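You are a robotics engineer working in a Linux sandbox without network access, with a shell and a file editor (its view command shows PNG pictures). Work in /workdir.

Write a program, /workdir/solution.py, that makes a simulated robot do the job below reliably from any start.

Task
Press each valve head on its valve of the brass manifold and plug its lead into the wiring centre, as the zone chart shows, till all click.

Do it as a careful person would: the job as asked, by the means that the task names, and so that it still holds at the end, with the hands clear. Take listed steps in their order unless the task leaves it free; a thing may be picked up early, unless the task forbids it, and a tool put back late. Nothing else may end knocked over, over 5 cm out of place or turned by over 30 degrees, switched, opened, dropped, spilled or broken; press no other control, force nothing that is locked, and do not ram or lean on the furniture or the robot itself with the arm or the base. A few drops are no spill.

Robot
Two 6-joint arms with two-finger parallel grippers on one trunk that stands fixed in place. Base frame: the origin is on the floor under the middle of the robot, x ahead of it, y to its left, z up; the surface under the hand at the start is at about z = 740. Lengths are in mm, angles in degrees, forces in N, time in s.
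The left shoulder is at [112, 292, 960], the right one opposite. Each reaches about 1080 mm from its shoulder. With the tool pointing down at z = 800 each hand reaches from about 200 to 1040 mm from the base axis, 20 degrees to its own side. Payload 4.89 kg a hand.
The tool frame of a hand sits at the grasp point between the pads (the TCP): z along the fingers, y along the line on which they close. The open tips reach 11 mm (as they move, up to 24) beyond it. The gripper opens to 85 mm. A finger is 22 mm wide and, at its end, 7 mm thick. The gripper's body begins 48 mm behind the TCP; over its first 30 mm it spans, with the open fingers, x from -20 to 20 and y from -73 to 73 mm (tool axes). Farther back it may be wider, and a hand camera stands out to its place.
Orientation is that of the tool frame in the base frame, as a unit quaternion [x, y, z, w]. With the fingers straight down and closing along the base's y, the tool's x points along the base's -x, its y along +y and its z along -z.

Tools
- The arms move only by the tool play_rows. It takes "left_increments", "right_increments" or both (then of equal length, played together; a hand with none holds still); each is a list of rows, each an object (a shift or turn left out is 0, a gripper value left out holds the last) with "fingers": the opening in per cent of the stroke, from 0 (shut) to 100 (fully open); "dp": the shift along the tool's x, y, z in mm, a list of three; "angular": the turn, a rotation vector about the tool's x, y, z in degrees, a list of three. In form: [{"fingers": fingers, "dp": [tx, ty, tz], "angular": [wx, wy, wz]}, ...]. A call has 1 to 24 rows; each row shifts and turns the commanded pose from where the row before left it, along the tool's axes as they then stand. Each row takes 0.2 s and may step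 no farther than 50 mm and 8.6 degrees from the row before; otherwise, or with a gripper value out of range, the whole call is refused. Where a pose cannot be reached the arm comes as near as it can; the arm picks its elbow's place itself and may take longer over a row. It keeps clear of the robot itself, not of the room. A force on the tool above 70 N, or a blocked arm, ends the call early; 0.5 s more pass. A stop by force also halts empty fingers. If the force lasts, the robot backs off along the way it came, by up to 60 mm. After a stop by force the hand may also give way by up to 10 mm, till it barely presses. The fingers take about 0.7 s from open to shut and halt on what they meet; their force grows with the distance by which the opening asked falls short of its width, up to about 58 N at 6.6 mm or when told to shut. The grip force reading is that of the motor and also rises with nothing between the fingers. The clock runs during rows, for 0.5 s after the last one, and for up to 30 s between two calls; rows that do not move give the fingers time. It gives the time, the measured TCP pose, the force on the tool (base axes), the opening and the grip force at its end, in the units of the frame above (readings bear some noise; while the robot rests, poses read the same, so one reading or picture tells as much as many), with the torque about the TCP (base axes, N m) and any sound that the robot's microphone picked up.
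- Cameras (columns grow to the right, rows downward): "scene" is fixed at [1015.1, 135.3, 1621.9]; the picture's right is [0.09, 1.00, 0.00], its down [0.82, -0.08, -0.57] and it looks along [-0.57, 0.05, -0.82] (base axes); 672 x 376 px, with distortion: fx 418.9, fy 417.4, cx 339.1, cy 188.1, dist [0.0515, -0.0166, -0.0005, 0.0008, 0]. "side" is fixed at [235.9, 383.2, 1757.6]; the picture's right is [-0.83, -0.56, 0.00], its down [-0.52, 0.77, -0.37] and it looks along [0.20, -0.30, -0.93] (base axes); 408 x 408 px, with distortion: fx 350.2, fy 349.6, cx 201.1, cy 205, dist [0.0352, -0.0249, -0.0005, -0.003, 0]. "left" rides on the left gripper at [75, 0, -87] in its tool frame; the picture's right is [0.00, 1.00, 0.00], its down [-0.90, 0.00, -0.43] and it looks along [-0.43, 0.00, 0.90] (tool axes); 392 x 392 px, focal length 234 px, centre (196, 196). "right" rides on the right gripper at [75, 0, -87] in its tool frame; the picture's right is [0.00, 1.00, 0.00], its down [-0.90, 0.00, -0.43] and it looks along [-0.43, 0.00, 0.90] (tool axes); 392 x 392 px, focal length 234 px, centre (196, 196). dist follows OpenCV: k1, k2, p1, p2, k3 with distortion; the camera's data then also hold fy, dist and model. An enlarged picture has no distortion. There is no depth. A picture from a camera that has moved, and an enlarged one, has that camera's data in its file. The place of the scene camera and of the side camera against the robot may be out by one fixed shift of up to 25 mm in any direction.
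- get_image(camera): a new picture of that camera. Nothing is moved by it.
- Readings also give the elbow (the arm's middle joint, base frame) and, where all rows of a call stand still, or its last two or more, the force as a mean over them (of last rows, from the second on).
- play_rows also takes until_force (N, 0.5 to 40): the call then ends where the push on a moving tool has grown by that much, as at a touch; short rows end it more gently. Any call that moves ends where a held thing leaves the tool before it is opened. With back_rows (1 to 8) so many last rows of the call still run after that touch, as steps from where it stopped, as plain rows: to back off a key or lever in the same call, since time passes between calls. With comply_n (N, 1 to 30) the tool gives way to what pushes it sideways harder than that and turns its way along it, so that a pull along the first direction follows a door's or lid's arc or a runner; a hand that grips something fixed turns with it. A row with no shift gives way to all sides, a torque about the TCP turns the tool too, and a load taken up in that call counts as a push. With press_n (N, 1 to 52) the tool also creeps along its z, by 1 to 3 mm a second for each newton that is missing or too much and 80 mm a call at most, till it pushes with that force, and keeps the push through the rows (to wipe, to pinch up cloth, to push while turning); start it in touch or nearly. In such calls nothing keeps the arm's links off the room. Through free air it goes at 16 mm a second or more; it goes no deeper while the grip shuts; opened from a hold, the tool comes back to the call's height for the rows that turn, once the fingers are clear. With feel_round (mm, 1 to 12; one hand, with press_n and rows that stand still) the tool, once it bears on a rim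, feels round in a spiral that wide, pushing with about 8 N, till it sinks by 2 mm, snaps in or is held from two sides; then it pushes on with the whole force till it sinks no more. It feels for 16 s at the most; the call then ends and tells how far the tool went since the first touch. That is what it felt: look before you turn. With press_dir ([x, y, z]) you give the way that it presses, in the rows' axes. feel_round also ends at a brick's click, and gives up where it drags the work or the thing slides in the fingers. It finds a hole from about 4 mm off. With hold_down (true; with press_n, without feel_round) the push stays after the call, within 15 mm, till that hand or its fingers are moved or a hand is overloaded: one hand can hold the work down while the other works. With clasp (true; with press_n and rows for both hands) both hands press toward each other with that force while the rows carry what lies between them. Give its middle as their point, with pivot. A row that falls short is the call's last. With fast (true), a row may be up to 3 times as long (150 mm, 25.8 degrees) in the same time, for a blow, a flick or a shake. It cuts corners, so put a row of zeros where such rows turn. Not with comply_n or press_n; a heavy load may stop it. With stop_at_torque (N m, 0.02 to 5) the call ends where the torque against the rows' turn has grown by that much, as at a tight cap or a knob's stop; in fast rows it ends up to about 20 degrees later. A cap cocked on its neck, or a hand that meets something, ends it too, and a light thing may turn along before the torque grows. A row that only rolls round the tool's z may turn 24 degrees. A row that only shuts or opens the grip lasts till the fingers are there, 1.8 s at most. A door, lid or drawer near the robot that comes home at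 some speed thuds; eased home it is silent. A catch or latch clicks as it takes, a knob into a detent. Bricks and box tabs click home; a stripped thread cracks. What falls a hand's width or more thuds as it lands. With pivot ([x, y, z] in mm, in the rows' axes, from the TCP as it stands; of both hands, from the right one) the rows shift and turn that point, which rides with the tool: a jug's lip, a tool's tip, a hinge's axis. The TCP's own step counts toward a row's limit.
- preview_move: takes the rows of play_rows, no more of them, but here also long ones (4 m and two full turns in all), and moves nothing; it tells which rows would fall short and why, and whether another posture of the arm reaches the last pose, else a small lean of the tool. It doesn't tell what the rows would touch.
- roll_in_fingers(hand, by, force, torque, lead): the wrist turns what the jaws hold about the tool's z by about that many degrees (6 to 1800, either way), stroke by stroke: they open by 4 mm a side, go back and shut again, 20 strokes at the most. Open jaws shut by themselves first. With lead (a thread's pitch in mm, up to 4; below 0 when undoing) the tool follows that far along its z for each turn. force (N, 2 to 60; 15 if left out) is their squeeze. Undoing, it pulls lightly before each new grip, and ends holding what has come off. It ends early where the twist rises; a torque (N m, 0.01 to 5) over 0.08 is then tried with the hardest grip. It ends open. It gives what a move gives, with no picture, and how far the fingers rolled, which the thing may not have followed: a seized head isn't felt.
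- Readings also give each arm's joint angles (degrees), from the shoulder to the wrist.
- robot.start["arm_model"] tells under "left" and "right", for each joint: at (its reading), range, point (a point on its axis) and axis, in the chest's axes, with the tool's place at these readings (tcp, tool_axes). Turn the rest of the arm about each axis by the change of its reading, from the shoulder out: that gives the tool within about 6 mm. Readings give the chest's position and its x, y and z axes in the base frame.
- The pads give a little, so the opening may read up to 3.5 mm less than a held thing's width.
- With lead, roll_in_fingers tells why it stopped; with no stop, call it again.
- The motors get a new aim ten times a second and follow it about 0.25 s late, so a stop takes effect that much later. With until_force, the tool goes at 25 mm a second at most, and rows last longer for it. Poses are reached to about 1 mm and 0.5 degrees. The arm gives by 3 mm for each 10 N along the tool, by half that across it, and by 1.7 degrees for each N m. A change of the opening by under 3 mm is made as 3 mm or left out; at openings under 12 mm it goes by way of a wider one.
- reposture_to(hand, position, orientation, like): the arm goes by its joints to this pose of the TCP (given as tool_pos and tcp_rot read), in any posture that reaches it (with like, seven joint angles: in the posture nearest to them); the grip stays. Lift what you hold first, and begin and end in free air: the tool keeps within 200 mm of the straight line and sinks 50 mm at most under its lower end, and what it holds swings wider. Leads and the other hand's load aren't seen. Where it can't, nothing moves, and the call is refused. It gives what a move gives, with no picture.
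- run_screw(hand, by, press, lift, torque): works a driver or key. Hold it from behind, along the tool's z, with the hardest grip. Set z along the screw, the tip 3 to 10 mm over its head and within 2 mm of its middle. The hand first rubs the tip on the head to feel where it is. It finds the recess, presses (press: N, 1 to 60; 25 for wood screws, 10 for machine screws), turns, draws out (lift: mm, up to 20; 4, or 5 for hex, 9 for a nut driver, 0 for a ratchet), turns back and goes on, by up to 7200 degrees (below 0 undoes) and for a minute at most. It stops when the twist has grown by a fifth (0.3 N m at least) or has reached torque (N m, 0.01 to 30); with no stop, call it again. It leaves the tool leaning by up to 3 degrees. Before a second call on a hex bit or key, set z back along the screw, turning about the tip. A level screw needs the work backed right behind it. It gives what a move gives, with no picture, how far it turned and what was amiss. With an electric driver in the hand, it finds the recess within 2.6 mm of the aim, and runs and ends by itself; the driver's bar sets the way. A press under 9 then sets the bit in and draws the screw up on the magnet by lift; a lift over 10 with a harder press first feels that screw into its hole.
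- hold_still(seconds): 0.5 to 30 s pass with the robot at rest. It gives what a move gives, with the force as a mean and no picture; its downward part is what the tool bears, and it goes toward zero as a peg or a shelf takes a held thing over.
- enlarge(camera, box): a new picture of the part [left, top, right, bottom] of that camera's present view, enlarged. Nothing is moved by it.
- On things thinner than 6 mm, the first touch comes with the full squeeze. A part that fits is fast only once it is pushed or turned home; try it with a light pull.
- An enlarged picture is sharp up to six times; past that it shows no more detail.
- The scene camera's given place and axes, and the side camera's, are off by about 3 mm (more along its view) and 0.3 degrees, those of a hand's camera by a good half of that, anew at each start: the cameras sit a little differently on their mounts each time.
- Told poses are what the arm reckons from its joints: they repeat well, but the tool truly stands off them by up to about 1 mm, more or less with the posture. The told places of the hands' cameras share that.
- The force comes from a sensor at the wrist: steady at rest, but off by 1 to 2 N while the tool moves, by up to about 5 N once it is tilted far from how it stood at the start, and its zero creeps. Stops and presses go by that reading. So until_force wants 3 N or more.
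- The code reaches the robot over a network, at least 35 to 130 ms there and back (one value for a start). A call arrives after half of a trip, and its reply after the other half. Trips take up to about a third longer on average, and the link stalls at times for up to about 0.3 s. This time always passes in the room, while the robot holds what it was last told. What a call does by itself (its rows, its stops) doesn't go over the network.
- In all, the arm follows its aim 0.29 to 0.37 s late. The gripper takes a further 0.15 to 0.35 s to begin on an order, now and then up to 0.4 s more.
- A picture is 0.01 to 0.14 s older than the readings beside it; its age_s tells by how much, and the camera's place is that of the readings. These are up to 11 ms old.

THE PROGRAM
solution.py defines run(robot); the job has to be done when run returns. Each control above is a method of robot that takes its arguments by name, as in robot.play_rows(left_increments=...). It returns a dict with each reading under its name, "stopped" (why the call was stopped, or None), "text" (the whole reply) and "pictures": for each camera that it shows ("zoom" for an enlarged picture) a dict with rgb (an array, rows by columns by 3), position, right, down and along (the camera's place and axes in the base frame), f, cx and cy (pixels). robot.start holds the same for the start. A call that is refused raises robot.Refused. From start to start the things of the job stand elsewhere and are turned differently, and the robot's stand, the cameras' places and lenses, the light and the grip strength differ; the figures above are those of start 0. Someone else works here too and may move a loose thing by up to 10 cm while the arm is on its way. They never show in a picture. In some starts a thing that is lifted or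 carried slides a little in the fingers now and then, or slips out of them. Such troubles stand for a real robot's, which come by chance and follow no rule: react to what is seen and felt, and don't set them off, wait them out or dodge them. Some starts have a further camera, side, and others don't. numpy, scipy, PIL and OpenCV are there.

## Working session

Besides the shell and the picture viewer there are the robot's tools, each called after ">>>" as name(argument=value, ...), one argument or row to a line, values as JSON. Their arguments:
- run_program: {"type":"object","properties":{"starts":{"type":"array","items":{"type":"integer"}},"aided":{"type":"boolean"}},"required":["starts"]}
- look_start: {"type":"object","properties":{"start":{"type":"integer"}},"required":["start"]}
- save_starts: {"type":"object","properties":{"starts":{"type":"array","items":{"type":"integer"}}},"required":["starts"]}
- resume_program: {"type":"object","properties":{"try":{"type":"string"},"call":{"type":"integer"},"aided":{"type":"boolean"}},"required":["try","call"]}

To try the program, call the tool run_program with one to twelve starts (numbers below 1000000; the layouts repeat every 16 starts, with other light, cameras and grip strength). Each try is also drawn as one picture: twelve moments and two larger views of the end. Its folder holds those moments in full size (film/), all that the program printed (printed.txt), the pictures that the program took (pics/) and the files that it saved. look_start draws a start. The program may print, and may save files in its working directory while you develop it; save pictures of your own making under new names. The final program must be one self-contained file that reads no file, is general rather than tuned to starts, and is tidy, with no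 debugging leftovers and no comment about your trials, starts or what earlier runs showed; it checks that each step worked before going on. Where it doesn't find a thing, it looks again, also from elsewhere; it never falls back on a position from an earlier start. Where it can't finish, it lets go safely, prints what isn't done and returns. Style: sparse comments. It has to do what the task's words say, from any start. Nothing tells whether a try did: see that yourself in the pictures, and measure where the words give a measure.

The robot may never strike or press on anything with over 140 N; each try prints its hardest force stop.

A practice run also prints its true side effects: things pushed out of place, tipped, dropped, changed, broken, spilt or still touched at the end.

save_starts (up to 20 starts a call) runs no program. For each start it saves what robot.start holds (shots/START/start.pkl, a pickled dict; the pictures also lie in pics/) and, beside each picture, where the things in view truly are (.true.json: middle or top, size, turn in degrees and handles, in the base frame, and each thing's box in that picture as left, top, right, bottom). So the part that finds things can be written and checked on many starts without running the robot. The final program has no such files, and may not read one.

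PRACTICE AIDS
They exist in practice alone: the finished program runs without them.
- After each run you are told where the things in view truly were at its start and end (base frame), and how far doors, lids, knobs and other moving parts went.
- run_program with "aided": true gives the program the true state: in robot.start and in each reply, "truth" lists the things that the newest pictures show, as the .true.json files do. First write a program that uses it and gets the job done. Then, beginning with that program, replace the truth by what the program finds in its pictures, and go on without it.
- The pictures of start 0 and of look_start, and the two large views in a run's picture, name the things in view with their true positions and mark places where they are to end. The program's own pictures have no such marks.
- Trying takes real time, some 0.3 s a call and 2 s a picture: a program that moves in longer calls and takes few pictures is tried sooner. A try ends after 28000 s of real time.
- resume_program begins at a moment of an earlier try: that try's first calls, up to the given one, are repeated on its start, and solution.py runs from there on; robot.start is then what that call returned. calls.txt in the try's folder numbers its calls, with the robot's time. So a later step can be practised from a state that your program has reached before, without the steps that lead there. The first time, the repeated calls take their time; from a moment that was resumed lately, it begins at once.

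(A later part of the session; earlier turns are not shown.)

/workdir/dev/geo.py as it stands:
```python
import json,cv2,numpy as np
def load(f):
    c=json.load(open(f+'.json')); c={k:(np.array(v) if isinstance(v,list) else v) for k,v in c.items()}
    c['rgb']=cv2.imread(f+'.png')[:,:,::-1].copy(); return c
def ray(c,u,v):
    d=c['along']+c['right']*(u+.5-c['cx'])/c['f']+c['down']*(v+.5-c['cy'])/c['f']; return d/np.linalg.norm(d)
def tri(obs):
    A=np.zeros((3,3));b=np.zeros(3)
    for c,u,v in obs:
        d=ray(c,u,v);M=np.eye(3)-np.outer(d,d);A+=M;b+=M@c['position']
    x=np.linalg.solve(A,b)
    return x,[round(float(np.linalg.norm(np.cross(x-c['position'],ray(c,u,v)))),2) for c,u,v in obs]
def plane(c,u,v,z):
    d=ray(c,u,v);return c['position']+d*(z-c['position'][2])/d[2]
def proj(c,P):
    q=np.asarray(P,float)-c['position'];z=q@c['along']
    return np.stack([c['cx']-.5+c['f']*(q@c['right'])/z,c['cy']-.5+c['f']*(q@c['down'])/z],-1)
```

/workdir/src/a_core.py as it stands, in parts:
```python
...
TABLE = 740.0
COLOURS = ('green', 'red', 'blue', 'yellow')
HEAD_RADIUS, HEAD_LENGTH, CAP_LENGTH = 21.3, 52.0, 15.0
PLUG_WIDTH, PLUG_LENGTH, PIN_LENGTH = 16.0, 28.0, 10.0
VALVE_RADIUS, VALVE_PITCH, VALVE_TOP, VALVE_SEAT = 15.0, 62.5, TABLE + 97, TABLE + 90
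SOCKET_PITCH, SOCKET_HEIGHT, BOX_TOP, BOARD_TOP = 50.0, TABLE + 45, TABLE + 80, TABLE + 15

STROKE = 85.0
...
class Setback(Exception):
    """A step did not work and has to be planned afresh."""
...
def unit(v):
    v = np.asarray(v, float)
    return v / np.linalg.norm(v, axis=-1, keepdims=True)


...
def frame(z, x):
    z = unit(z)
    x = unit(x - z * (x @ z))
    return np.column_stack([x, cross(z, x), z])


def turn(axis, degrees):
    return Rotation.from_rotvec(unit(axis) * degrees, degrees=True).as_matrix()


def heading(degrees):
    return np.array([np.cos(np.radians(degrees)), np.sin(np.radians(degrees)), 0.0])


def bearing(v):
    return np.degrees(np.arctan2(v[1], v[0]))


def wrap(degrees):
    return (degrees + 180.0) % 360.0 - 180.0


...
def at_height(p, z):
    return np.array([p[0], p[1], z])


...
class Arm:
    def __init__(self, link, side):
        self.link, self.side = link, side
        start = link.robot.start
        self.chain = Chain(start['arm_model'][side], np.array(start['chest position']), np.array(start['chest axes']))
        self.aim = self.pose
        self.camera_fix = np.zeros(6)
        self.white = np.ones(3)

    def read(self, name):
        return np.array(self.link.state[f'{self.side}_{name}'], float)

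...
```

View /workdir/tmp/a.png

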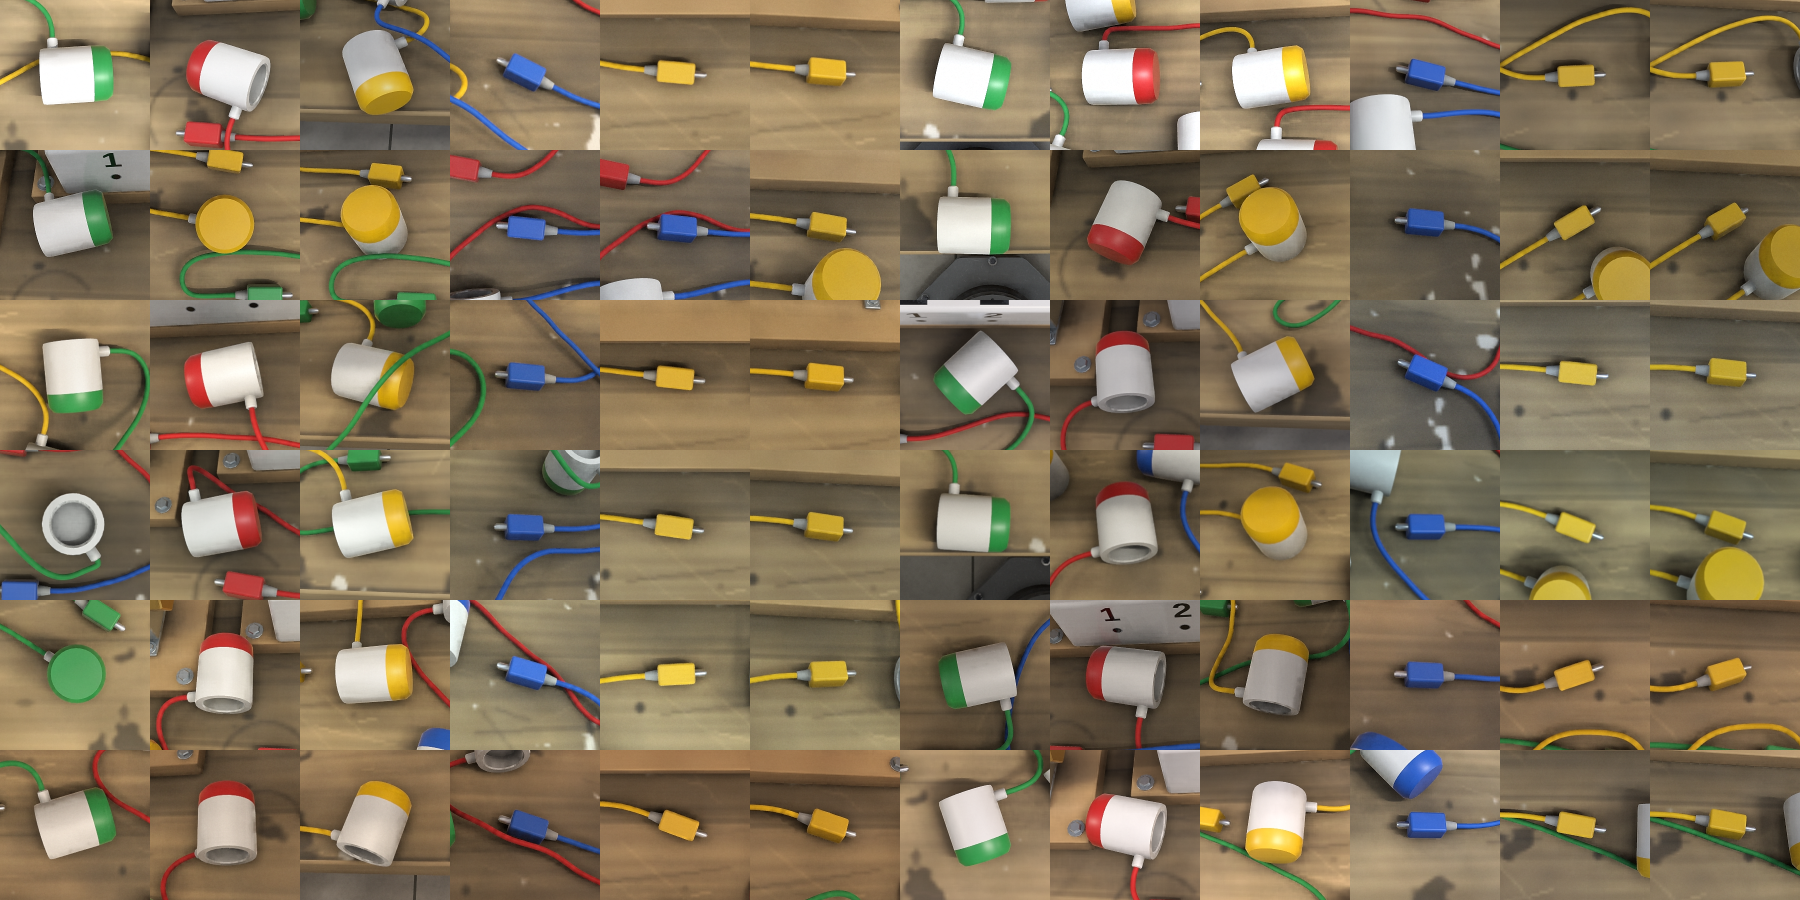

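```bash
cd /workdir; cat > src/b_vision.py <<'E'
# ---------------------------------------------------------------- pictures

def ramp(value, low, high):
    return np.clip((value - low) / (high - low), 0, 1)


def finger_reach(opening):
    return 24.5 - 13.0 * (min(opening, STROKE) / STROKE) ** 2.8


def box_corners(low, high):
    return np.array(list(itertools.product(*zip(low, high))), float)


def gripper_parts(opening):
    """Corners of the convex parts of the gripper that its own camera sees, in the tool frame."""
    tip, half = finger_reach(opening), opening / 2
    parts = [box_corners((-20, -45, -85), (20, 45, -47))]
    for side in (-1, 1):
        parts.append(box_corners((-12, side * (half - 0.5), tip - 42), (12, side * (half + 14), tip + 1)))
        parts.append(np.vstack([box_corners((-20, side * half, tip - 60), (20, side * (half + 35), tip - 36)),
                                box_corners((-20, side * 5, -85), (20, side * 75, -70))]))
    return parts


class View:
    """A hand camera's picture, with how well each pixel suits each colour."""

    def __init__(self, picture, arm):
        self.picture, self.arm = picture, arm
        self.rgb = np.asarray(picture['rgb'], np.float32) / 255
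        self.f, self.centre = picture['f'], np.array([picture['cx'], picture['cy']]) - 0.5
        self.tool, self.opening = arm.pose, arm.width
        self.adjust(arm.camera_fix)
        self.clear = 1 - self.outline([self.tool[0] + part @ self.tool[1].T for part in gripper_parts(self.opening)])
        self._shades = None

    def adjust(self, fix):
        axes = np.column_stack([self.picture[name] for name in ('right', 'down', 'along')])
        self.place = self.picture['position'] + axes @ fix[:3]
        self.axes = axes @ Rotation.from_rotvec(fix[3:], degrees=True).as_matrix()

    def project(self, points):
        local = (points - self.place) @ self.axes
        return self.centre + self.f * local[..., :2] / np.maximum(local[..., 2:], 5)

    def rays(self, pixels):
        flat = (np.asarray(pixels, float) - self.centre) / self.f
        return np.concatenate([flat, np.ones_like(flat[..., :1])], axis=-1) @ self.axes.T

    def on_level(self, pixels, z):
        rays = self.rays(pixels)
        return self.place + rays * (z - self.place[2]) / np.minimum(rays[..., 2:], -1e-3)

    def sample(self, image, points, outside=0.0):
        pixels = self.project(points).astype(np.float32)
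        return cv2.remap(image, pixels, None, cv2.INTER_LINEAR, borderValue=(outside,) * 3)

    def outline(self, parts):
        """The pixels that convex parts, each given by its corners, cover."""
        mask = np.zeros(self.rgb.shape[:2], np.uint8)
        for corners in parts:
            pixels = np.clip(self.project(corners), -2000, 2000)
            cv2.fillConvexPoly(mask, cv2.convexHull(np.round(pixels * 8).astype(np.int32)), 1, shift=3)
        return mask.astype(np.float32)

    @property
    def shades(self):
        if self._shades is None:
            clipped = ramp(self.rgb.min(axis=2, keepdims=True), 0.8, 0.95)
            gain = (1 - clipped) / self.arm.white.astype(np.float32) + clipped
            hue, saturation, value = cv2.split(cv2.cvtColor(cv2.GaussianBlur(self.rgb * gain, (0, 0), 0.6),
                                                            cv2.COLOR_RGB2HSV))
            lit = ramp(value, 0.07, 0.14)

            def tint(middle, spread, least):
                return ramp(abs(wrap(hue - middle)), spread * 1.4, spread) * ramp(saturation, least, least + 0.12) * lit

            self._shades = {'green': tint(135, 35, 0.22), 'red': tint(352, 18, 0.32), 'blue': tint(222, 22, 0.27),
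                            'yellow': tint(48, 11, 0.52), 'brass': tint(42, 14, 0.5),
                            'white': ramp(saturation, 0.24, 0.14) * ramp(value, 0.16, 0.28), 'value': value}
        return self._shades


def level_grid(middle, half_x, half_y, step, z):
    xs, ys = np.meshgrid(np.arange(-half_x, half_x, step), np.arange(-half_y, half_y, step), indexing='ij')
    return np.stack([middle[0] + xs, middle[1] + ys, np.full(xs.shape, z)], axis=-1)


def white_point(views):
    """The colour cast of a camera, from the white and grey things that it shows."""
    pixels = np.vstack([cv2.blur(view.rgb, (3, 3))[view.clear > 0] for view in views])
    pixels = pixels[(pixels.max(axis=1) < 0.97) & (pixels.min(axis=1) > 0.4)]
    tints = pixels / pixels.mean(axis=1, keepdims=True)
    white = np.ones(3)
    for width in (0.15, 0.09, 0.06):
        near = np.abs(tints - white).max(axis=1) < width
        if near.sum() > 200:
            white = np.median(tints[near], axis=0)
    return white


def calibrate(views, middle):
    """The shift and turn of a hand camera on its mount that makes the bench's grain agree between its views."""
    grid = level_grid(middle, 150, 170, 1.0, TABLE)
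    maps, valid = [], []
    for view in views:
        grey = view.sample(view.rgb.mean(axis=2), grid)
        detail = cv2.GaussianBlur(grey, (0, 0), 1.2) - cv2.GaussianBlur(grey, (0, 0), 5)
        spread = np.sqrt(cv2.GaussianBlur(detail ** 2, (0, 0), 10)) + 0.003
        maps.append(np.clip(128 + 40 * detail / spread, 0, 255).astype(np.uint8))
        bare = view.clear * (sum(view.shades[colour] for colour in COLOURS) < 0.3)
        valid.append(cv2.erode((view.sample(bare, grid) > 0.99).astype(np.uint8), np.ones((25, 25), np.uint8)))
    pairs = []
    for i, j in itertools.combinations(range(len(views)), 2):
        corners = cv2.goodFeaturesToTrack(maps[i], 120, 0.05, 10, mask=valid[i] & valid[j], blockSize=9)
        if corners is None:
            continue
        moved, found, error = cv2.calcOpticalFlowPyrLK(maps[i], maps[j], corners, None, winSize=(23, 23), maxLevel=1)
        good = (found[:, 0] > 0) & (error[:, 0] < 20) & (np.linalg.norm(moved - corners, axis=2)[:, 0] < 10)
        spots = [grid[0, 0] + np.column_stack([c[good, 0, ::-1], np.zeros(good.sum())]) for c in (corners, moved)]
        pairs.append((views[i], views[i].project(spots[0]), views[j], views[j].project(spots[1])))
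    if sum(len(pair[1]) for pair in pairs) < 25:
        return np.zeros(6)

    def misfit(fix):
        for view in views:
            view.adjust(fix)
        gaps = [(a.on_level(pa, TABLE) - b.on_level(pb, TABLE))[:, :2].ravel() for a, pa, b, pb in pairs]
        gaps = np.concatenate(gaps)
        return np.concatenate([np.arcsinh(gaps / 0.3) * 0.5, fix / np.array([2, 2, 3, 0.12, 0.12, 0.12])])

    fix = least_squares(misfit, np.zeros(6), loss='soft_l1').x
    misfit(fix)
    return fix


# ---------------------------------------------------------------- shapes

def patches(label, points, normals, area, weight=1.0):
    points = np.reshape(points, (-1, 3))
    return [(label, points, np.broadcast_to(normals, points.shape), np.full(len(points), area * weight))]


def spread(low, high, step):
    count = max(1, int(round(abs(high - low) / step)))
    return low + (np.arange(count) + 0.5) * (high - low) / count, abs(high - low) / count


def lathe(label, start, end, step, weight=1.0):
    """Patches of the surface swept by the line from start to end, each a (radius, z), about the z axis."""
    (r0, z0), (r1, z1) = start, end
    length = np.hypot(r1 - r0, z1 - z0)
    found = []
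    for share in spread(0, 1, step / length)[0]:
        radius = r0 + share * (r1 - r0)
        angles, arc = spread(0, 2 * np.pi, min(step / radius, 1.0))
        out = np.column_stack([np.cos(angles), np.sin(angles), 0 * angles])
        found += patches(label, out * radius + Z * (z0 + share * (z1 - z0)), (out * (z1 - z0) + Z * (r0 - r1)) / length,
                         arc * radius * spread(0, length, step)[1], weight)
    return found


def block(label, low, high, step, weight=1.0):
    found = []
    for axis, side in itertools.product(range(3), (-1, 1)):
        spans = [spread(a, b, step) for a, b in zip(low, high)]
        spans[axis] = np.array([high[axis] if side > 0 else low[axis]]), 1.0
        points = np.array(list(itertools.product(*(span[0] for span in spans))))
        found += patches(label, points, side * np.eye(3)[axis], np.prod([span[1] for span in spans]), weight)
    return found


class Shape:
    """A convex thing as patches of surface; a label says what colour a patch has, 'own' being the thing's."""

    def __init__(self, step, *parts):
        self.step, self.groups = step, {}
        found = sum(parts, [])
        for label in dict.fromkeys(part[0] for part in found):
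            self.groups[label] = [np.concatenate([part[k] for part in found if part[0] == label]).astype(np.float32)
                                  for k in (1, 2, 3)]


def head_shape(step):
    low, high, radius = -HEAD_LENGTH / 2, HEAD_LENGTH / 2, HEAD_RADIUS
    seam = high - CAP_LENGTH
    return Shape(step, lathe('white', (0, low), (radius, low), step, 0.3),
                 lathe('white', (radius, low), (radius, seam), step, 0.5),
                 lathe('own', (radius, seam), (radius, high - 6), step),
                 lathe('own', (radius, high - 6), (radius - 4, high), step),
                 lathe('own', (radius - 4, high), (0, high), step))


def plug_shape(step):
    half, end = PLUG_WIDTH / 2 - 0.3, PLUG_LENGTH / 2 - 0.3
    return Shape(step, block('own', (-half, -half, -end), (half, half, end), step),
                 lathe('own', (2.2, -end - 23), (2.2, -end - 11), step, 0.7),
                 lathe('white', (3, -end - 10), (4.5, -end - 3), step, 0.5),
                 lathe('white', (2.5, end + 3), (2.5, end + PIN_LENGTH), step, 0.3))


SHAPES = {'head': (head_shape(6.0), head_shape(2.5)), 'plug': (plug_shape(4.0), plug_shape(1.6))}


class Evidence:
    """Rates poses of a shape by the area, in mm2, over which some views agree with it rather than disagree."""

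    def __init__(self, views, shape, colour=None, covers=None, near=None):
        self.shape, self.views, self.maps = shape, views, []
        for index, view in enumerate(views):
            shades = view.shades
            known = view.clear * (1 - covers[index]) if covers else view.clear
            known = known * (1 - np.minimum(1, sum(shades[c] for c in COLOURS if colour and c != colour)))
            distance = np.linalg.norm(view.place - near) if near is not None else view.place[2] - TABLE
            blur = max(0.4 * shape.step * view.f / distance, 0.5)
            maps = {}
            for label in shape.groups:
                name = label.removeprefix('not ')
                agrees = 2 * shades[colour if name == 'own' else name] - 1
                agrees = (agrees if name == label else -agrees) * known
                maps[label] = cv2.GaussianBlur(agrees.astype(np.float32), (0, 0), blur)
            self.maps.append(maps)

    def rate(self, places, turns, labels=None):
        """Scores for a batch of poses, and the score that a perfect match would have."""
        score, most = np.zeros(len(places)), np.zeros(len(places))
        for view, maps in zip(self.views, self.maps):
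            eyes = np.einsum('nij,ni->nj', turns, view.place - places).astype(np.float32)
            to_camera = (turns.transpose(0, 2, 1) @ view.axes).astype(np.float32)
            origins = ((places - view.place) @ view.axes).astype(np.float32)
            for label in labels or maps:
                points, normals, areas = self.shape.groups[label]
                local = points @ to_camera + origins[:, None]
                depth = np.maximum(local[..., 2:], 5)
                pixels = (view.centre + view.f * local[..., :2] / depth).astype(np.float32)
                seen = np.maximum(eyes @ normals.T - np.sum(points * normals, axis=1), 0) * areas
                seen *= depth.mean(axis=1) ** 2 / depth[..., 0] ** 2 / np.linalg.norm(local, axis=2)
                score += np.sum(seen * cv2.remap(maps[label], pixels, None, cv2.INTER_LINEAR), axis=1)
                most += seen.sum(axis=1)
        return score / len(self.views), most / len(self.views)

    def match(self, p, R, labels=None):
        score, most = self.rate(p[None], R[None], labels)
        return float(score[0] / max(most[0], 1e-6))

    def climb(self, p, R, shifts, spins, stride, finest):
        """Improves a pose along the given directions and about the given axes; strides are in mm."""
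        moves = np.array([[*s, 0, 0, 0] for s in shifts] + [[0, 0, 0, *s] for s in spins], float)
        mixes = [m for m in itertools.product((0, 1, -1), repeat=len(moves)) if np.count_nonzero(m) <= 2]
        moves = np.array(mixes) @ moves
        for _ in range(80):
            places = p + stride * moves[:, :3]
            turns = Rotation.from_rotvec(stride * moves[:, 3:]).as_matrix() @ R
            scores = self.rate(places, turns)[0]
            best = int(np.argmax(scores))
            p, R = places[best], turns[best]
            if best == 0:
                stride /= 2
                if stride < finest:
                    break
        return p, R, scores[best]

E
cat > dev/off.py <<'E'
import pickle,glob,sys,time
for f in sorted(glob.glob('/workdir/src/[a-y]_*.py')): exec(compile(open(f).read(),f,'exec'))
np.set_printoptions(precision=1,suppress=True,linewidth=200)
class FakeArm:
    def __init__(s): s.camera_fix=np.zeros(6); s.white=np.ones(3)
def mk(v,arms):
    a=arms[v['side']]; a.pose=v['pose']; a.width=v['width']; w=View(v['pic'],a); w.tag=v['tag']; w.side=v['side']; return w
def dataset(s,cal=True):
    V,T,_=pickle.load(open(f'/workdir/runs/007_start{s}/views.pkl','rb'))
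    arms={k:FakeArm() for k in('left','right')}
    for k,g in(('left',1),('right',-1)):
        arms[k].white=white_point([mk(v,arms) for v in V if v['side']==k and v['tag'] in('over','cal')])
        if cal: arms[k].camera_fix=calibrate([mk(v,arms) for v in V if v['side']==k and v['tag']=='cal'],np.array([450,g*130,740.]))
    return [mk(v,arms) for v in V],T,arms
def paint(v):
    s=v.shades; out=np.zeros(v.rgb.shape,'f4')
    for k,c in dict(green=(0,1,0),red=(0,0,1),blue=(1,.3,0),yellow=(0,1,1),white=(.7,.7,.7)).items(): out+=s[k][...,None]*np.array(c,'f4')
    out=out*(.4+.6*v.clear[...,None]); out[...,0]+=.25*(1-v.clear)
    return (np.clip(out,0,1)*255).astype('u1')[::-1,::-1].copy()
def raw(v): return (v.rgb[::-1,::-1,::-1]*255).astype('u1').copy()
E
cat > tmp/v.py <<'E'
exec(open('/workdir/dev/off.py').read())
E={0:[],1:[]}
for s in range(16,28):
  for cal in (0,1):
    t0=time.time(); V,T,arms=dataset(s,cal); t1=time.time()
    es=[]
    for n,t in T.items():
        if 'plug' not in n: continue
        vs=[v for v in V if v.tag==n]
        if not vs: continue
        c=np.array(t['centre']); R=frame(heading(t['yaw']+90),Z)
        ev=Evidence(vs,SHAPES['plug'][1],n.split()[0],near=c)
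        p,R2,sc=ev.climb(c,R,[X,Y,Z],[Z/14],2,0.1)
        es.append([*(p-c),wrap(bearing(R2[:,2])-t['yaw']-90),ev.match(p,R2)*10,(p-c)@R[:,2]])
    E[cal]+=es
  print(s,(arms['right'].white*100).round(),arms['left'].camera_fix*[1,1,1,10,10,10],arms['right'].camera_fix*[1,1,1,10,10,10],np.mean(es,0),round(t1-t0,1),round(time.time()-t1,1))
for k in E: print(np.mean(E[k],0).round(2).tolist(),np.std(E[k],0).round(2).tolist())
E
python3 tmp/v.py
```

```text
16 [105. 101.  94.] [ 1.6 -0.5  0.5  0.7 -0.4 -0.3] [ 0.4 -1.7  3.5 -0.1  0.4  0.2] [ 0.3 -0.5 -3.9 -0.1  8.9  0.1] 0.6 0.3
17 [101. 100.  98.] [ 0.2 -1.8 -0.8 -0.8  0.1  0.2] [-0.1  0.7  1.8 -1.   2.3  0.9] [ 1.8 -2.6 -6.3  0.1  8.9  1.5] 0.5 0.4
18 [108. 101.  91.] [-1.   0.4  1.  -0.3 -0.4 -0.1] [-0.1  0.3 -0.4 -1.5  0.2  0.2] [ 0.2 -0.8  0.2  0.   8.7  0.1] 0.4 0.3
19 [101. 102.  97.] [-0.6 -0.8  0.3 -0.3 -0.7 -0.4] [-1.1  0.1  0.5 -2.7 -0.4 -0.1] [-0.2 -0.8 -0.3 -0.3  8.5  0.1] 0.4 0.2
20 [100. 103.  97.] [ 0.9 -1.   0.7  1.7 -0.2 -0.1] [ 1.6 -2.4  1.  -2.7 -0.5 -0.4] [-0.2  0.8 -0.8  0.   8.8  0.3] 0.4 0.3
21 [111. 100.  89.] [ 0.9 -0.5  0.3 -0.   0.1 -0. ] [ 1.5  0.3  0.7 -0.2  2.3  0.5] [ 0.   0.  -0.7 -0.1  8.7  0.3] 0.4 0.3
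22 [101. 101.  99.] [-1.4 -0.6  0.5 -1.4 -0.2 -0. ] [ 1.3 -1.3  0.1 -1.3 -1.2 -0.7] [-0.4 -0.2 -0.9  0.   8.3  0.4] 0.5 0.3
23 [101. 101.  98.] [-0.6 -0.4 -0.2 -0.5  0.1  0.1] [-0.3 -1.9  1.4  1.2 -0.6 -0.5] [ 0.5  0.1 -0.5 -0.3  8.5  0.3] 0.4 0.3
24 [ 95. 101. 104.] [ 0.2 -0.4  0.6  2.  -0.3 -0.2] [ 0.2 -0.8  3.8  1.5  0.2  0.2] [-0.2 -1.5  0.3 -0.1  8.8  0.4] 0.4 0.3
25 [ 96. 104. 100.] [-0.6 -0.5  1.3  1.1 -0.1 -0. ] [ 0.3  0.   1.8 -0.8 -0.6 -0.5] [-1.6  0.  -1.4  0.   8.5  0.4] 0.4 0.3
26 [107.  99.  94.] [ 1.5  0.8  0.3 -0.2 -0.2 -0.2] [-0.2 -0.1  0.4  0.  -1.1 -0.5] [-0.6 -0.8 -0.6  0.   7.8  0.1] 0.4 0.3
27 [101. 100.  98.] [ 1.8  0.3 -0.3  0.6 -1.2 -0.6] [0.5 0.2 0.6 1.2 0.9 0.5] [ 0.   0.2 -0.9  0.   8.8  0.1] 0.4 0.3
[0.26, -0.89, -1.1, -0.1, 8.68, 0.37] [1.88, 1.49, 3.93, 0.36, 0.55, 1.55]
[-0.02, -0.5, -1.31, -0.06, 8.6, 0.33] [1.59, 1.28, 4.2, 0.31, 0.54, 1.12]
```

```bash
cd /workdir; cat > tmp/v.py <<'E'
exec(open('/workdir/dev/off.py').read())
E={}
ims=[]
for s in range(16,28):
  for cal in (0,1):
    V,T,arms=dataset(s,cal)
    for n,t in T.items():
        if 'plug' not in n: continue
        vs=[v for v in V if v.tag==n]
        if len(vs)<2: continue
        c=np.array(t['centre']); R=frame(heading(t['yaw']+90),Z)
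        for mode,w,sh in(('free',vs,[X,Y,Z]),('top',vs[:1],[X,Y]),('obl',vs[1:],[X,Y])):
            ev=Evidence(w,SHAPES['plug'][1],n.split()[0],near=c)
            p,R2,sc=ev.climb(c,R,sh,[Z/14],2,0.1)
            E.setdefault((mode,cal),[]).append([*(p-c),(p-c)@R[:,2]])
  if s in(17,21,24,26):
    vs=[v for v in V if v.tag=='over'][1:2]+[v for v in V if v.tag=='yellow valve head'][1:]+[v for v in V if v.tag=='red valve head'][1:]
    ims.append(np.hstack([cv2.resize(np.hstack([raw(v),paint(v)]),None,fx=.75,fy=.75,interpolation=cv2.INTER_AREA) for v in vs]))
for k in E: print(k,np.mean(E[k],0).round(2).tolist(),np.std(E[k],0).round(2).tolist())
cv2.imwrite('tmp/a.png',np.vstack(ims))
E
python3 tmp/v.py
```

```text
('free', 0) [0.06, -0.73, -0.31, 0.23] [1.5, 1.02, 0.81, 1.24]
('top', 0) [-0.1, -0.57, 0.0, 0.25] [1.51, 0.99, 0.0, 1.13]
('obl', 0) [0.11, -0.87, 0.0, 0.25] [1.76, 1.09, 0.0, 1.37]
('free', 1) [-0.24, -0.35, -0.45, 0.21] [0.63, 0.71, 0.69, 0.77]
('top', 1) [-0.41, -0.2, 0.0, 0.24] [0.62, 0.7, 0.0, 0.69]
('obl', 1) [-0.22, -0.44, 0.0, 0.23] [0.81, 0.79, 0.0, 0.88]
```

View /workdir/tmp/a.png

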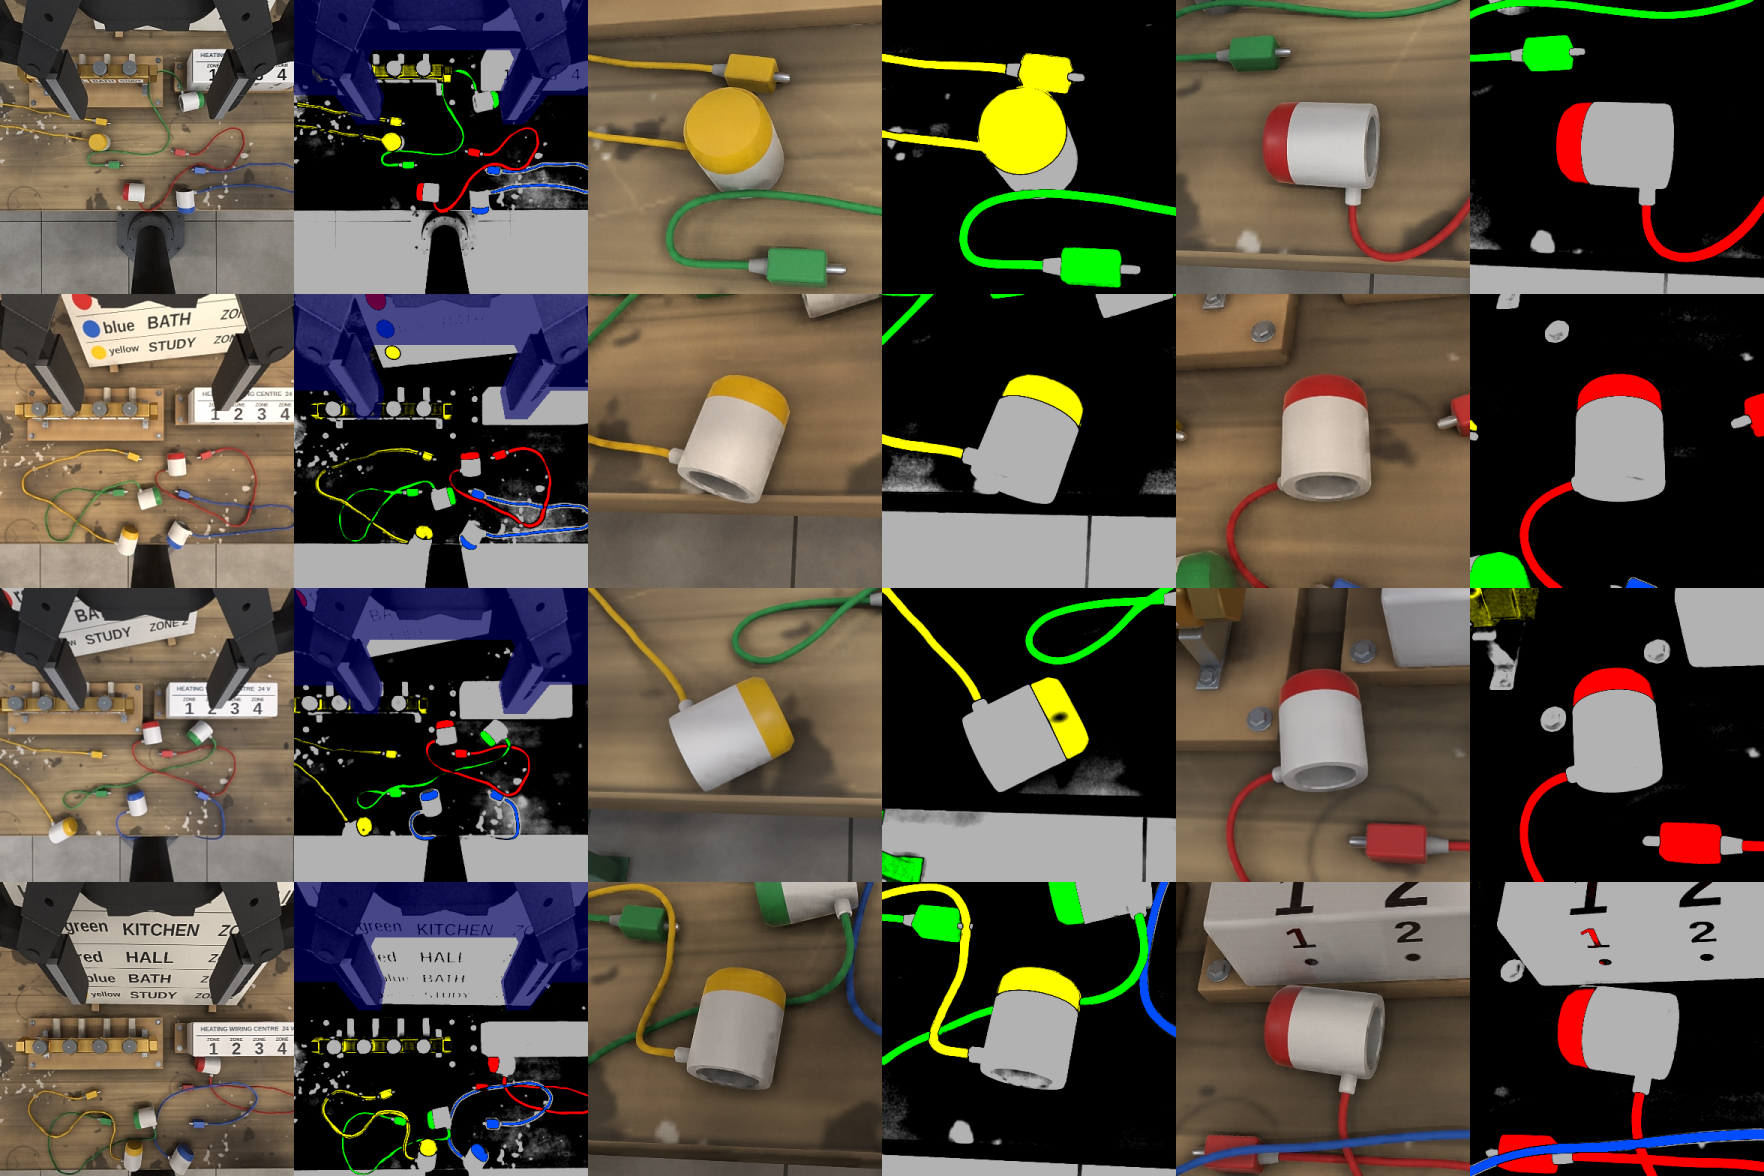

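```bash
cd /workdir
cat > tmp/g.py <<'E'
import sys; sys.path.insert(0,'dev')
from geo import *
np.set_printoptions(precision=1,suppress=True)
P='runs/003_start0/pics/'
def rect(c,o,ex,ey,w,h,s):
    yy,xx=np.mgrid[:int(h*s),:int(w*s)]/s
    uv=proj(c,np.array(o)+xx[...,None]*np.array(ex)+yy[...,None]*np.array(ey)).astype('f4')
    im=cv2.remap(c['rgb'],uv[...,0],uv[...,1],cv2.INTER_CUBIC)[:,:,::-1].copy()
    for k in range(0,w,20): cv2.line(im,(int(k*s),0),(int(k*s),6),(255,0,255)); cv2.putText(im,str(k),(int(k*s),16),0,.3,(255,0,255))
    for k in range(0,h,10): cv2.line(im,(0,int(k*s)),(6,int(k*s)),(255,0,255)); cv2.putText(im,str(k),(8,int(k*s)+3),0,.3,(255,0,255))
    return cv2.copyMakeBorder(im,0,2,0,max(0,900-im.shape[1]),0)[:,:900]
def o(n,x,y):
    return load(P+n),391-x%392,391-y%392
print('label corner',tri([o('018_zoom',243,622),o('021_zoom',588,620),o('024_zoom',1043,587)]),tri([o('018_zoom',346,645),o('021_zoom',682,710),o('024_zoom',1097,579)]))
print('box corner',tri([o('006_zoom',714,96),o('010_zoom',1175,200),o('013_zoom',1543,243)]))
ims=[rect(load(P+'017_left'),[608,400,850],[0,-1,0],[0,0,-1],300,70,3),
rect(load(P+'002_right'),[600,50,830],[0,-1,0],[0,0,-1],300,100,3),
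rect(load(P+'012_right'),[700,50,820],[0,-1,0],[-1,0,0],300,120,3),
rect(load(P+'027_left'),[710,450,755],[0,-1,0],[-1,0,0],450,170,2),
rect(load(P+'027_left'),[660,450,825],[0,-1,0],[-1,0,0],450,70,2)]
cv2.imwrite('tmp/a.png',np.vstack(ims))
c=load(P+'039_left')
a=np.radians(6); n=np.array([np.cos(a),np.sin(a),0]); s=np.array([-n[1],n[0],0])
from scipy.optimize import least_squares
px=np.array([(87,1361),(287,1357),(314,1511),(75,1533)]); px=391-px%392
def f(q):
    n=np.array([np.cos(q[2]),np.sin(q[2]),0]); s=np.array([-n[1],n[0],0]); u=n*np.sin(q[3])+np.array([0,0,np.cos(q[3])]); b=np.array([q[0],q[1],q[5]])
    return (proj(c,np.array([b+s*210+u*q[4],b-s*210+u*q[4],b-s*210,b+s*210]))-px).ravel()
r=least_squares(f,[780,200,.1,.4,300,745]); print(r.x[[0,1,4,5]],np.degrees(r.x[2:4]),r.fun)
E
python3 tmp/g.py
```

```text
label corner (array([608.5, 183.8, 813.6]), [1.95, 2.34, 0.4]) (array([606.4, 125.5, 794.8]), [0.71, 0.6, 0.29])
box corner (array([ 599.1, -216.6,  816.9]), [3.54, 1.47, 4.23])
[784.8 191.  300.1 749. ] [ 6.1 29.7] [-0.6 -0.  -0.4  0.   0.4  0.3  0.4 -0.3]
```

View /workdir/tmp/a.png

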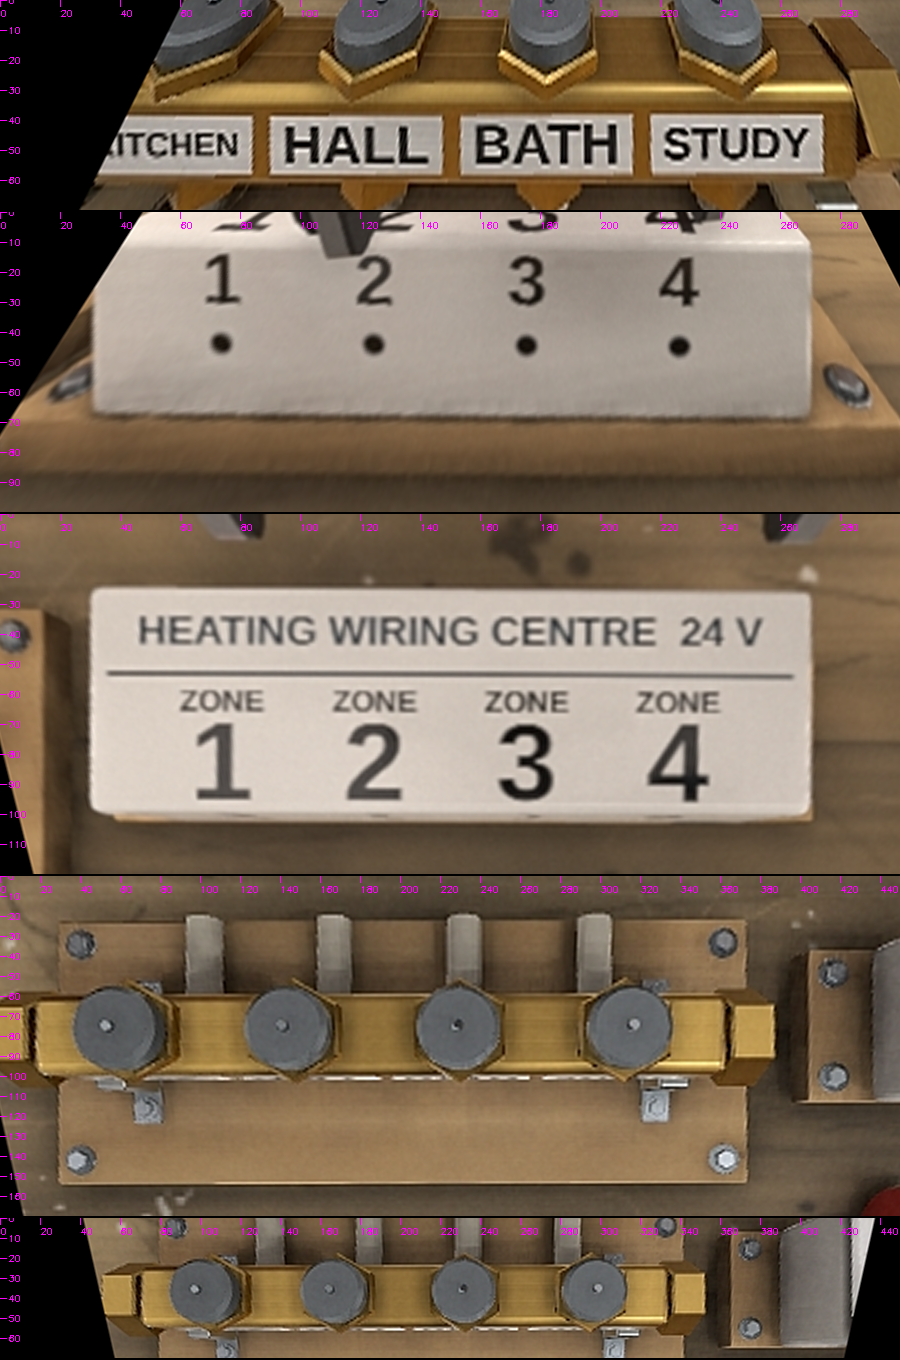

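```bash
cd /workdir; python3 - <<'E'
s=open('src/b_vision.py').read()
a=s.index("class Evidence:"); b=s.index("    def rate(")
s=s[:a]+'''class Evidence:
    """Rates poses of a shape by the area, in mm2, over which some views agree with it rather than disagree."""

    def __init__(self, views, shape, colour=None, near=None, claimed=()):
        """claimed lists (colour, corners) of other things: that colour counts for nothing where they are."""
        self.shape, self.views, self.maps = shape, views, []
        for view in views:
            shades = view.shades
            known = view.clear * (1 - np.minimum(1, sum(shades[c] for c in COLOURS if colour and c != colour)))
            distance = np.linalg.norm(view.place - near) if near is not None else view.place[2] - TABLE
            maps = {}
            for label in shape.groups:
                name = label.removeprefix('not ').replace('own', str(colour))
                agrees = 1 - 2 * shades[name] if label.startswith('not ') else 2 * shades[name] - 1
                agrees = np.minimum(agrees, 1 - view.outline([corners for c, corners in claimed if c == name]))
                maps[label] = cv2.GaussianBlur((agrees * known).astype(np.float32), (0, 0),
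                                               max(0.4 * shape.step * view.f / distance, 0.5))
            self.maps.append(maps)

'''+s[b:]
s=s.replace('''    def match(self''','''    def rate_many(self, places, turns):
        return np.concatenate([self.rate(places[k:k + 1500], turns[k:k + 1500])[0] for k in range(0, len(places), 1500)])

    def match(self''')
s=s.replace("""'brass': tint(42, 14, 0.5),
                            'white': ramp(saturation, 0.24, 0.14) * ramp(value, 0.16, 0.28), 'value': value}""","""'value': value,
                            'white': ramp(saturation, 0.24, 0.14) * ramp(value, 0.16, 0.28)}""")
s=s.replace('''class Shape:''','''def band(label, half_x, half_y, width, z, step, weight=1.0, middle=0.0):
    """A flat frame about a rectangle."""
    points = level_grid((middle + step / 2, step / 2), half_x + width, half_y + width, step, z).reshape(-1, 3)
    outside = (abs(points[:, 0] - middle) > half_x) | (abs(points[:, 1]) > half_y)
    return patches(label, points[outside], Z, step ** 2, weight)


def moved(parts, offset):
    return [(label, points + offset, normals, areas) for label, points, normals, areas in parts]


class Shape:''')
open('src/b_vision.py','w').write(s)
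s=open('src/a_core.py').read()
s=s.replace("TABLE + 45, TABLE + 80, TABLE + 15","TABLE + 45, TABLE + 80, TABLE + 18")
open('src/a_core.py','w').write(s)
E
cat > src/c_fixtures.py <<'E'
# ---------------------------------------------------------------- manifold, wiring centre and chart

VALVES = np.outer((1.5 - np.arange(4)) * VALVE_PITCH, Y) + Z * (VALVE_TOP - TABLE)
SOCKETS = np.outer((1.5 - np.arange(4)) * SOCKET_PITCH, Y) + Z * (SOCKET_HEIGHT - TABLE)
BOX_DEPTH, BOX_HALF = 75.0, 120.0
CHART_HALF = np.array([150.0, 210.0])
CHART_TILT, CHART_MIDDLE = turn(Y, -60), TABLE + 139


def valve_shape(step, offsets=(np.zeros(3),)):
    disc = lathe('white', (VALVE_RADIUS - 2, 0), (0, 0), step) + lathe('white', (VALVE_RADIUS, -2), (VALVE_RADIUS - 2, 0), step)
    rim = lathe('not white', (VALVE_RADIUS + 10, -8), (VALVE_RADIUS + 3, -8), step, 0.7)
    return Shape(step, *(moved(disc + rim, offset) for offset in offsets))


def box_shape(step):
    top = BOX_TOP - TABLE
    return Shape(step, block('white', (0, -BOX_HALF, BOARD_TOP - TABLE), (BOX_DEPTH, BOX_HALF, top), step),
                 band('not white', BOX_DEPTH / 2 + 14, BOX_HALF + 6, 20, top / 2, step, 1.0, BOX_DEPTH / 2))


def chart_shape(step):
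    face = level_grid((step / 2, step / 2), *CHART_HALF, step, 0.0)
    return Shape(step, patches('white', face, Z, step ** 2), band('not white', *CHART_HALF, 2 * step, 0.0, step, 2.0))


def find_fixed(views, make, steps, z, tilt=np.eye(3), middle=(650, 0), half=(280, 480), swing=24):
    """Searches a stretch of the bench for a large, upright thing; gives its place, axes and match."""
    evidence = Evidence(views, make(steps[0]))
    places = level_grid(middle, *half, steps[0] * 1.2, z).reshape(-1, 3)
    best = []
    for yaw in np.arange(-swing, swing + 1, 8):
        R = turn(Z, yaw) @ tilt
        scores = evidence.rate_many(places, np.broadcast_to(R, (len(places), 3, 3)))
        best.append(evidence.climb(places[np.argmax(scores)], R, [X, Y], [Z / 100], steps[0] / 2, 1))
    p, R, _ = max(best, key=lambda fit: fit[2])
    evidence = Evidence(views, make(steps[1]))
    p, R, _ = evidence.climb(p, R, [X, Y], [Z / 100], 2, 0.2)
    return p, R, evidence.match(p, R)


def flatten(view, corner, across, down, size, scale):
    """A flat patch of the scene, seen square on: its brightness, and where that can be trusted."""
    columns, rows = np.meshgrid(*(np.arange(0.5, extent * scale) / scale for extent in size))
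    points = corner + columns[..., None] * across + rows[..., None] * down
    return view.sample(view.shades['value'], points), points


def ink(value, reach):
    """How much darker than the paper about it each pixel is, from 0 to 1."""
    paper = cv2.morphologyEx(cv2.GaussianBlur(value, (0, 0), 1), cv2.MORPH_CLOSE, np.ones((reach, reach), np.uint8))
    return np.clip(1 - value / np.maximum(paper, 0.05), 0, 1)


def marks(dark, least_height):
    """The boxes (left, top, right, bottom) of the letters in a strip, from left to right."""
    mask = (dark > 0.5 * np.percentile(dark, 99)).astype(np.uint8)
    boxes = [(x, y, x + w, y + h) for x, y, w, h, _ in cv2.connectedComponentsWithStats(mask)[2][1:]
             if h >= least_height and x > 0 and x + w < mask.shape[1]]
    return np.array(sorted(boxes)).reshape(-1, 4)


def cut_out(dark, boxes):
    """The writing in some boxes, brought to one size for comparing."""
    if not len(boxes):
        raise Setback('a piece of writing is not to be seen')
    (left, top), (right, bottom) = boxes[:, :2].min(axis=0), boxes[:, 2:].max(axis=0)
    word = cv2.resize(dark[top:bottom, left:right], (96, 32), interpolation=cv2.INTER_AREA)
    word = cv2.GaussianBlur(word, (0, 0), 1.5)
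    return unit((word - word.mean()).ravel())


def pair_up(first, second):
    """For each piece of writing in first, the index of the one in second that reads the same."""
    likeness = np.array(first) @ np.array(second).T
    orders = sorted(itertools.permutations(range(4)), key=lambda order: -likeness[range(4), order].sum())
    best, next_best = (likeness[range(4), order].sum() for order in orders[:2])
    if best < 2.0 or best - next_best < 0.25:
        raise Setback('the writing is not clear')
    return orders[0]


def read_chart(view, p, R):
    """The room word and the zone digit that the chart gives for each colour."""
    value, points = flatten(view, p + R @ [*CHART_HALF, 0], -R[:, 1], -R[:, 0], 2 * CHART_HALF[::-1], 2)
    dark, rows = ink(value, 25), {}
    for colour in COLOURS:
        dot = cv2.blur(view.sample(view.shades[colour], points)[:, :200], (41, 41))
        if dot.max() < 0.6:
            raise Setback('the chart is not to be seen')
        row = int(np.nonzero(dot > 0.8 * dot.max())[0].mean())
        strip = dark[max(row - 42, 0):row + 42]
        letters = marks(strip, 18)
        if len(letters) < 3:
            raise Setback('the chart is not to be seen')
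        words = np.split(letters, np.nonzero(letters[1:, 0] - letters[:-1, 2] > 24)[0] + 1)
        room = min(words, key=lambda word: abs(word[0, 0] + word[-1, 2] - strip.shape[1]))
        rows[colour] = cut_out(strip, room), cut_out(strip, letters[-1:])
    return rows


def read_label(view, valve, R):
    value, points = flatten(view, valve + R @ [-16, 31, -21], -R[:, 1], -Z, (62, 28), 4)
    paper = view.sample(view.shades['white'], points) * ramp(value, 0.55 * value.max(), 0.65 * value.max()) > 0.5
    paper = cv2.morphologyEx(paper.astype(np.uint8), cv2.MORPH_CLOSE, np.ones((21, 21), np.uint8))
    lead = view.sample(sum(view.shades[colour] for colour in COLOURS), points)
    dark = ink(value, 25) * cv2.erode(paper, np.ones((5, 5), np.uint8)) * (1 - np.minimum(lead, 1) * (value > 0.3))
    return cut_out(dark, marks(dark, 22))


def read_digit(view, socket, R):
    dark = ink(flatten(view, socket + R @ [0, 16, 34], -R[:, 1], -Z, (32, 26), 4)[0], 25)
    return cut_out(dark, marks(dark, 40))


def sight_socket(view, socket, R, slack):
    """The middle of the round hole near socket, or None."""
    value, points = flatten(view, socket + R @ [0, slack + 8, slack + 8], -R[:, 1], -Z, (2 * slack + 16,) * 2, 5)
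    dark = ink(value, 51)
    hole = (np.hypot(*np.mgrid[-27:28, -27:28]) < 17).astype(np.float32)
    _, likeness, _, (column, row) = cv2.minMaxLoc(cv2.matchTemplate(dark, hole, cv2.TM_CCOEFF_NORMED))
    patch = np.s_[row:row + 55, column:column + 55]
    if likeness < 0.65 or dark[patch].max() < 0.3:
        return None
    weights = ramp(dark[patch] / dark[patch].max(), 0.3, 0.6)
    middle = np.tensordot(weights, points[patch], 2) / weights.sum()
    return view.on_level(view.project(middle), SOCKET_HEIGHT)


def fit_row(spots, layout):
    """The place and axes of a fixture from the sighted spots, by index, of a row on it."""
    seen, known = np.array(list(spots.values())), layout[list(spots)]
    R = turn(Z, bearing(((seen - seen.mean(axis=0)) * (known - known.mean(axis=0))[:, 1:2]).sum(axis=0)) - 90)
    p = at_height((seen - known @ R.T).mean(axis=0), TABLE)
    if np.abs(seen - p - known @ R.T).max() > 2.5:
        raise Setback('the row does not fit')
    return p, R

E
cat > tmp/v.py <<'E'
exec(open('/workdir/dev/off.py').read())
for s in range(16,28):
    V,T,arms=dataset(s)
    vs=[v for v in V if v.tag=='over']
    t0=time.time()
    m=find_fixed(vs,lambda st:valve_shape(st,VALVES),(8,3),TABLE); t1=time.time()
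    b=find_fixed(vs,box_shape,(14,5),TABLE); t2=time.time()
    vc=[v for v in V if v.tag=='chart']
    c=find_fixed(vc,chart_shape,(25,8),CHART_MIDDLE,CHART_TILT,middle=(m[0][0]+230,50),half=(150,350))
    print(s,*[f'{k[0][:2]} {bearing(k[1][:,1])-90:.1f} {k[2]:.2f} |' for k in (m,b,c)],(m[0]-b[0])[:2],T['zone chart']['centre'][:2],T['zone chart']['yaw']+90,np.array([t1-t0,t2-t1,time.time()-t2]))
E
python3 tmp/v.py
```

```text
16 [625.5 248.4] -0.3 0.40 | [599.7 -99.5] -0.1 0.58 | [862.5 198.4] 7.0 0.85 | [ 25.8 347.9] [855.0, 201.0] 6.0 [1.7 1.5 0.1]
17 [726.  150.1] -0.4 0.34 | [ 338.5 -151.5] -12.5 0.24 | [936.8 -61.2] -2.2 0.75 | [387.5 301.7] [926.0, -59.0] -1.0 [1.4 1.4 0.1]
18 [677.5 199.4] -0.9 0.23 | [ 651.6 -149. ] -0.0 0.42 | [916.6  11.6] -4.9 0.83 | [ 25.9 348.4] [905.0, 17.0] -6.0 [1.4 1.5 0.1]
19 [678.3 149.9] -0.4 0.28 | [ 650.7 -200.2] -1.1 0.38 | [931.7 135.1] 8.4 0.83 | [ 27.7 350.1] [926.0, 136.0] 8.0 [1.6 1.5 0.1]
20 [624.4 100.9] -0.1 0.51 | [ 599.5 -247.5] -0.2 0.47 | [ 817.9 -103.8] -8.7 0.78 | [ 24.9 348.4] [809.0, -104.0] -8.0 [1.6 1.4 0.1]
21 [626.6 149.6] 0.3 0.43 | [ 599.5 -198.9] -0.2 0.50 | [839.9 -36. ] 5.7 0.83 | [ 27.2 348.6] [835.0, -35.0] 6.0 [1.4 1.5 0.1]
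22 [622.9  99.3] 0.3 0.52 | [ 598.  -247.3] 0.4 0.47 | [872.9 -30.6] -1.6 0.86 | [ 24.9 346.6] [866.0, -30.0] -1.0 [1.3 1.4 0.1]
23 [625.9 100. ] 0.2 0.48 | [ 600.  -250.3] -0.3 0.48 | [863.2 -65.9] -11.7 0.84 | [ 26.  350.3] [855.0, -61.0] -12.0 [1.7 1.4 0.1]
24 [624.9 200.1] -0.6 0.45 | [ 600.  -148.5] -0.5 0.46 | [854.2 117.4] 11.0 0.85 | [ 24.9 348.7] [844.0, 117.0] 11.0 [1.5 1.4 0.1]
25 [623.1 199.9] -0.7 0.45 | [ 596.9 -145.9] 0.1 0.53 | [817.4 -37.9] -4.4 0.80 | [ 26.2 345.8] [808.0, -36.0] -4.0 [1.5 1.5 0.1]
26 [524.4 149.9] 0.0 0.72 | [ 499.2 -199.4] -0.2 0.66 | [704.4   1.1] -2.9 0.66 | [ 25.2 349.3] [691.0, 0.0] -1.0 [1.5 1.5 0.1]
27 [624.2  50.3] 0.6 0.52 | [ 600.  -299.3] -0.1 0.38 | [860.8  22.1] -14.3 0.88 | [ 24.3 349.6] [854.0, 25.0] -14.0 [1.6 1.3 0.1]
```

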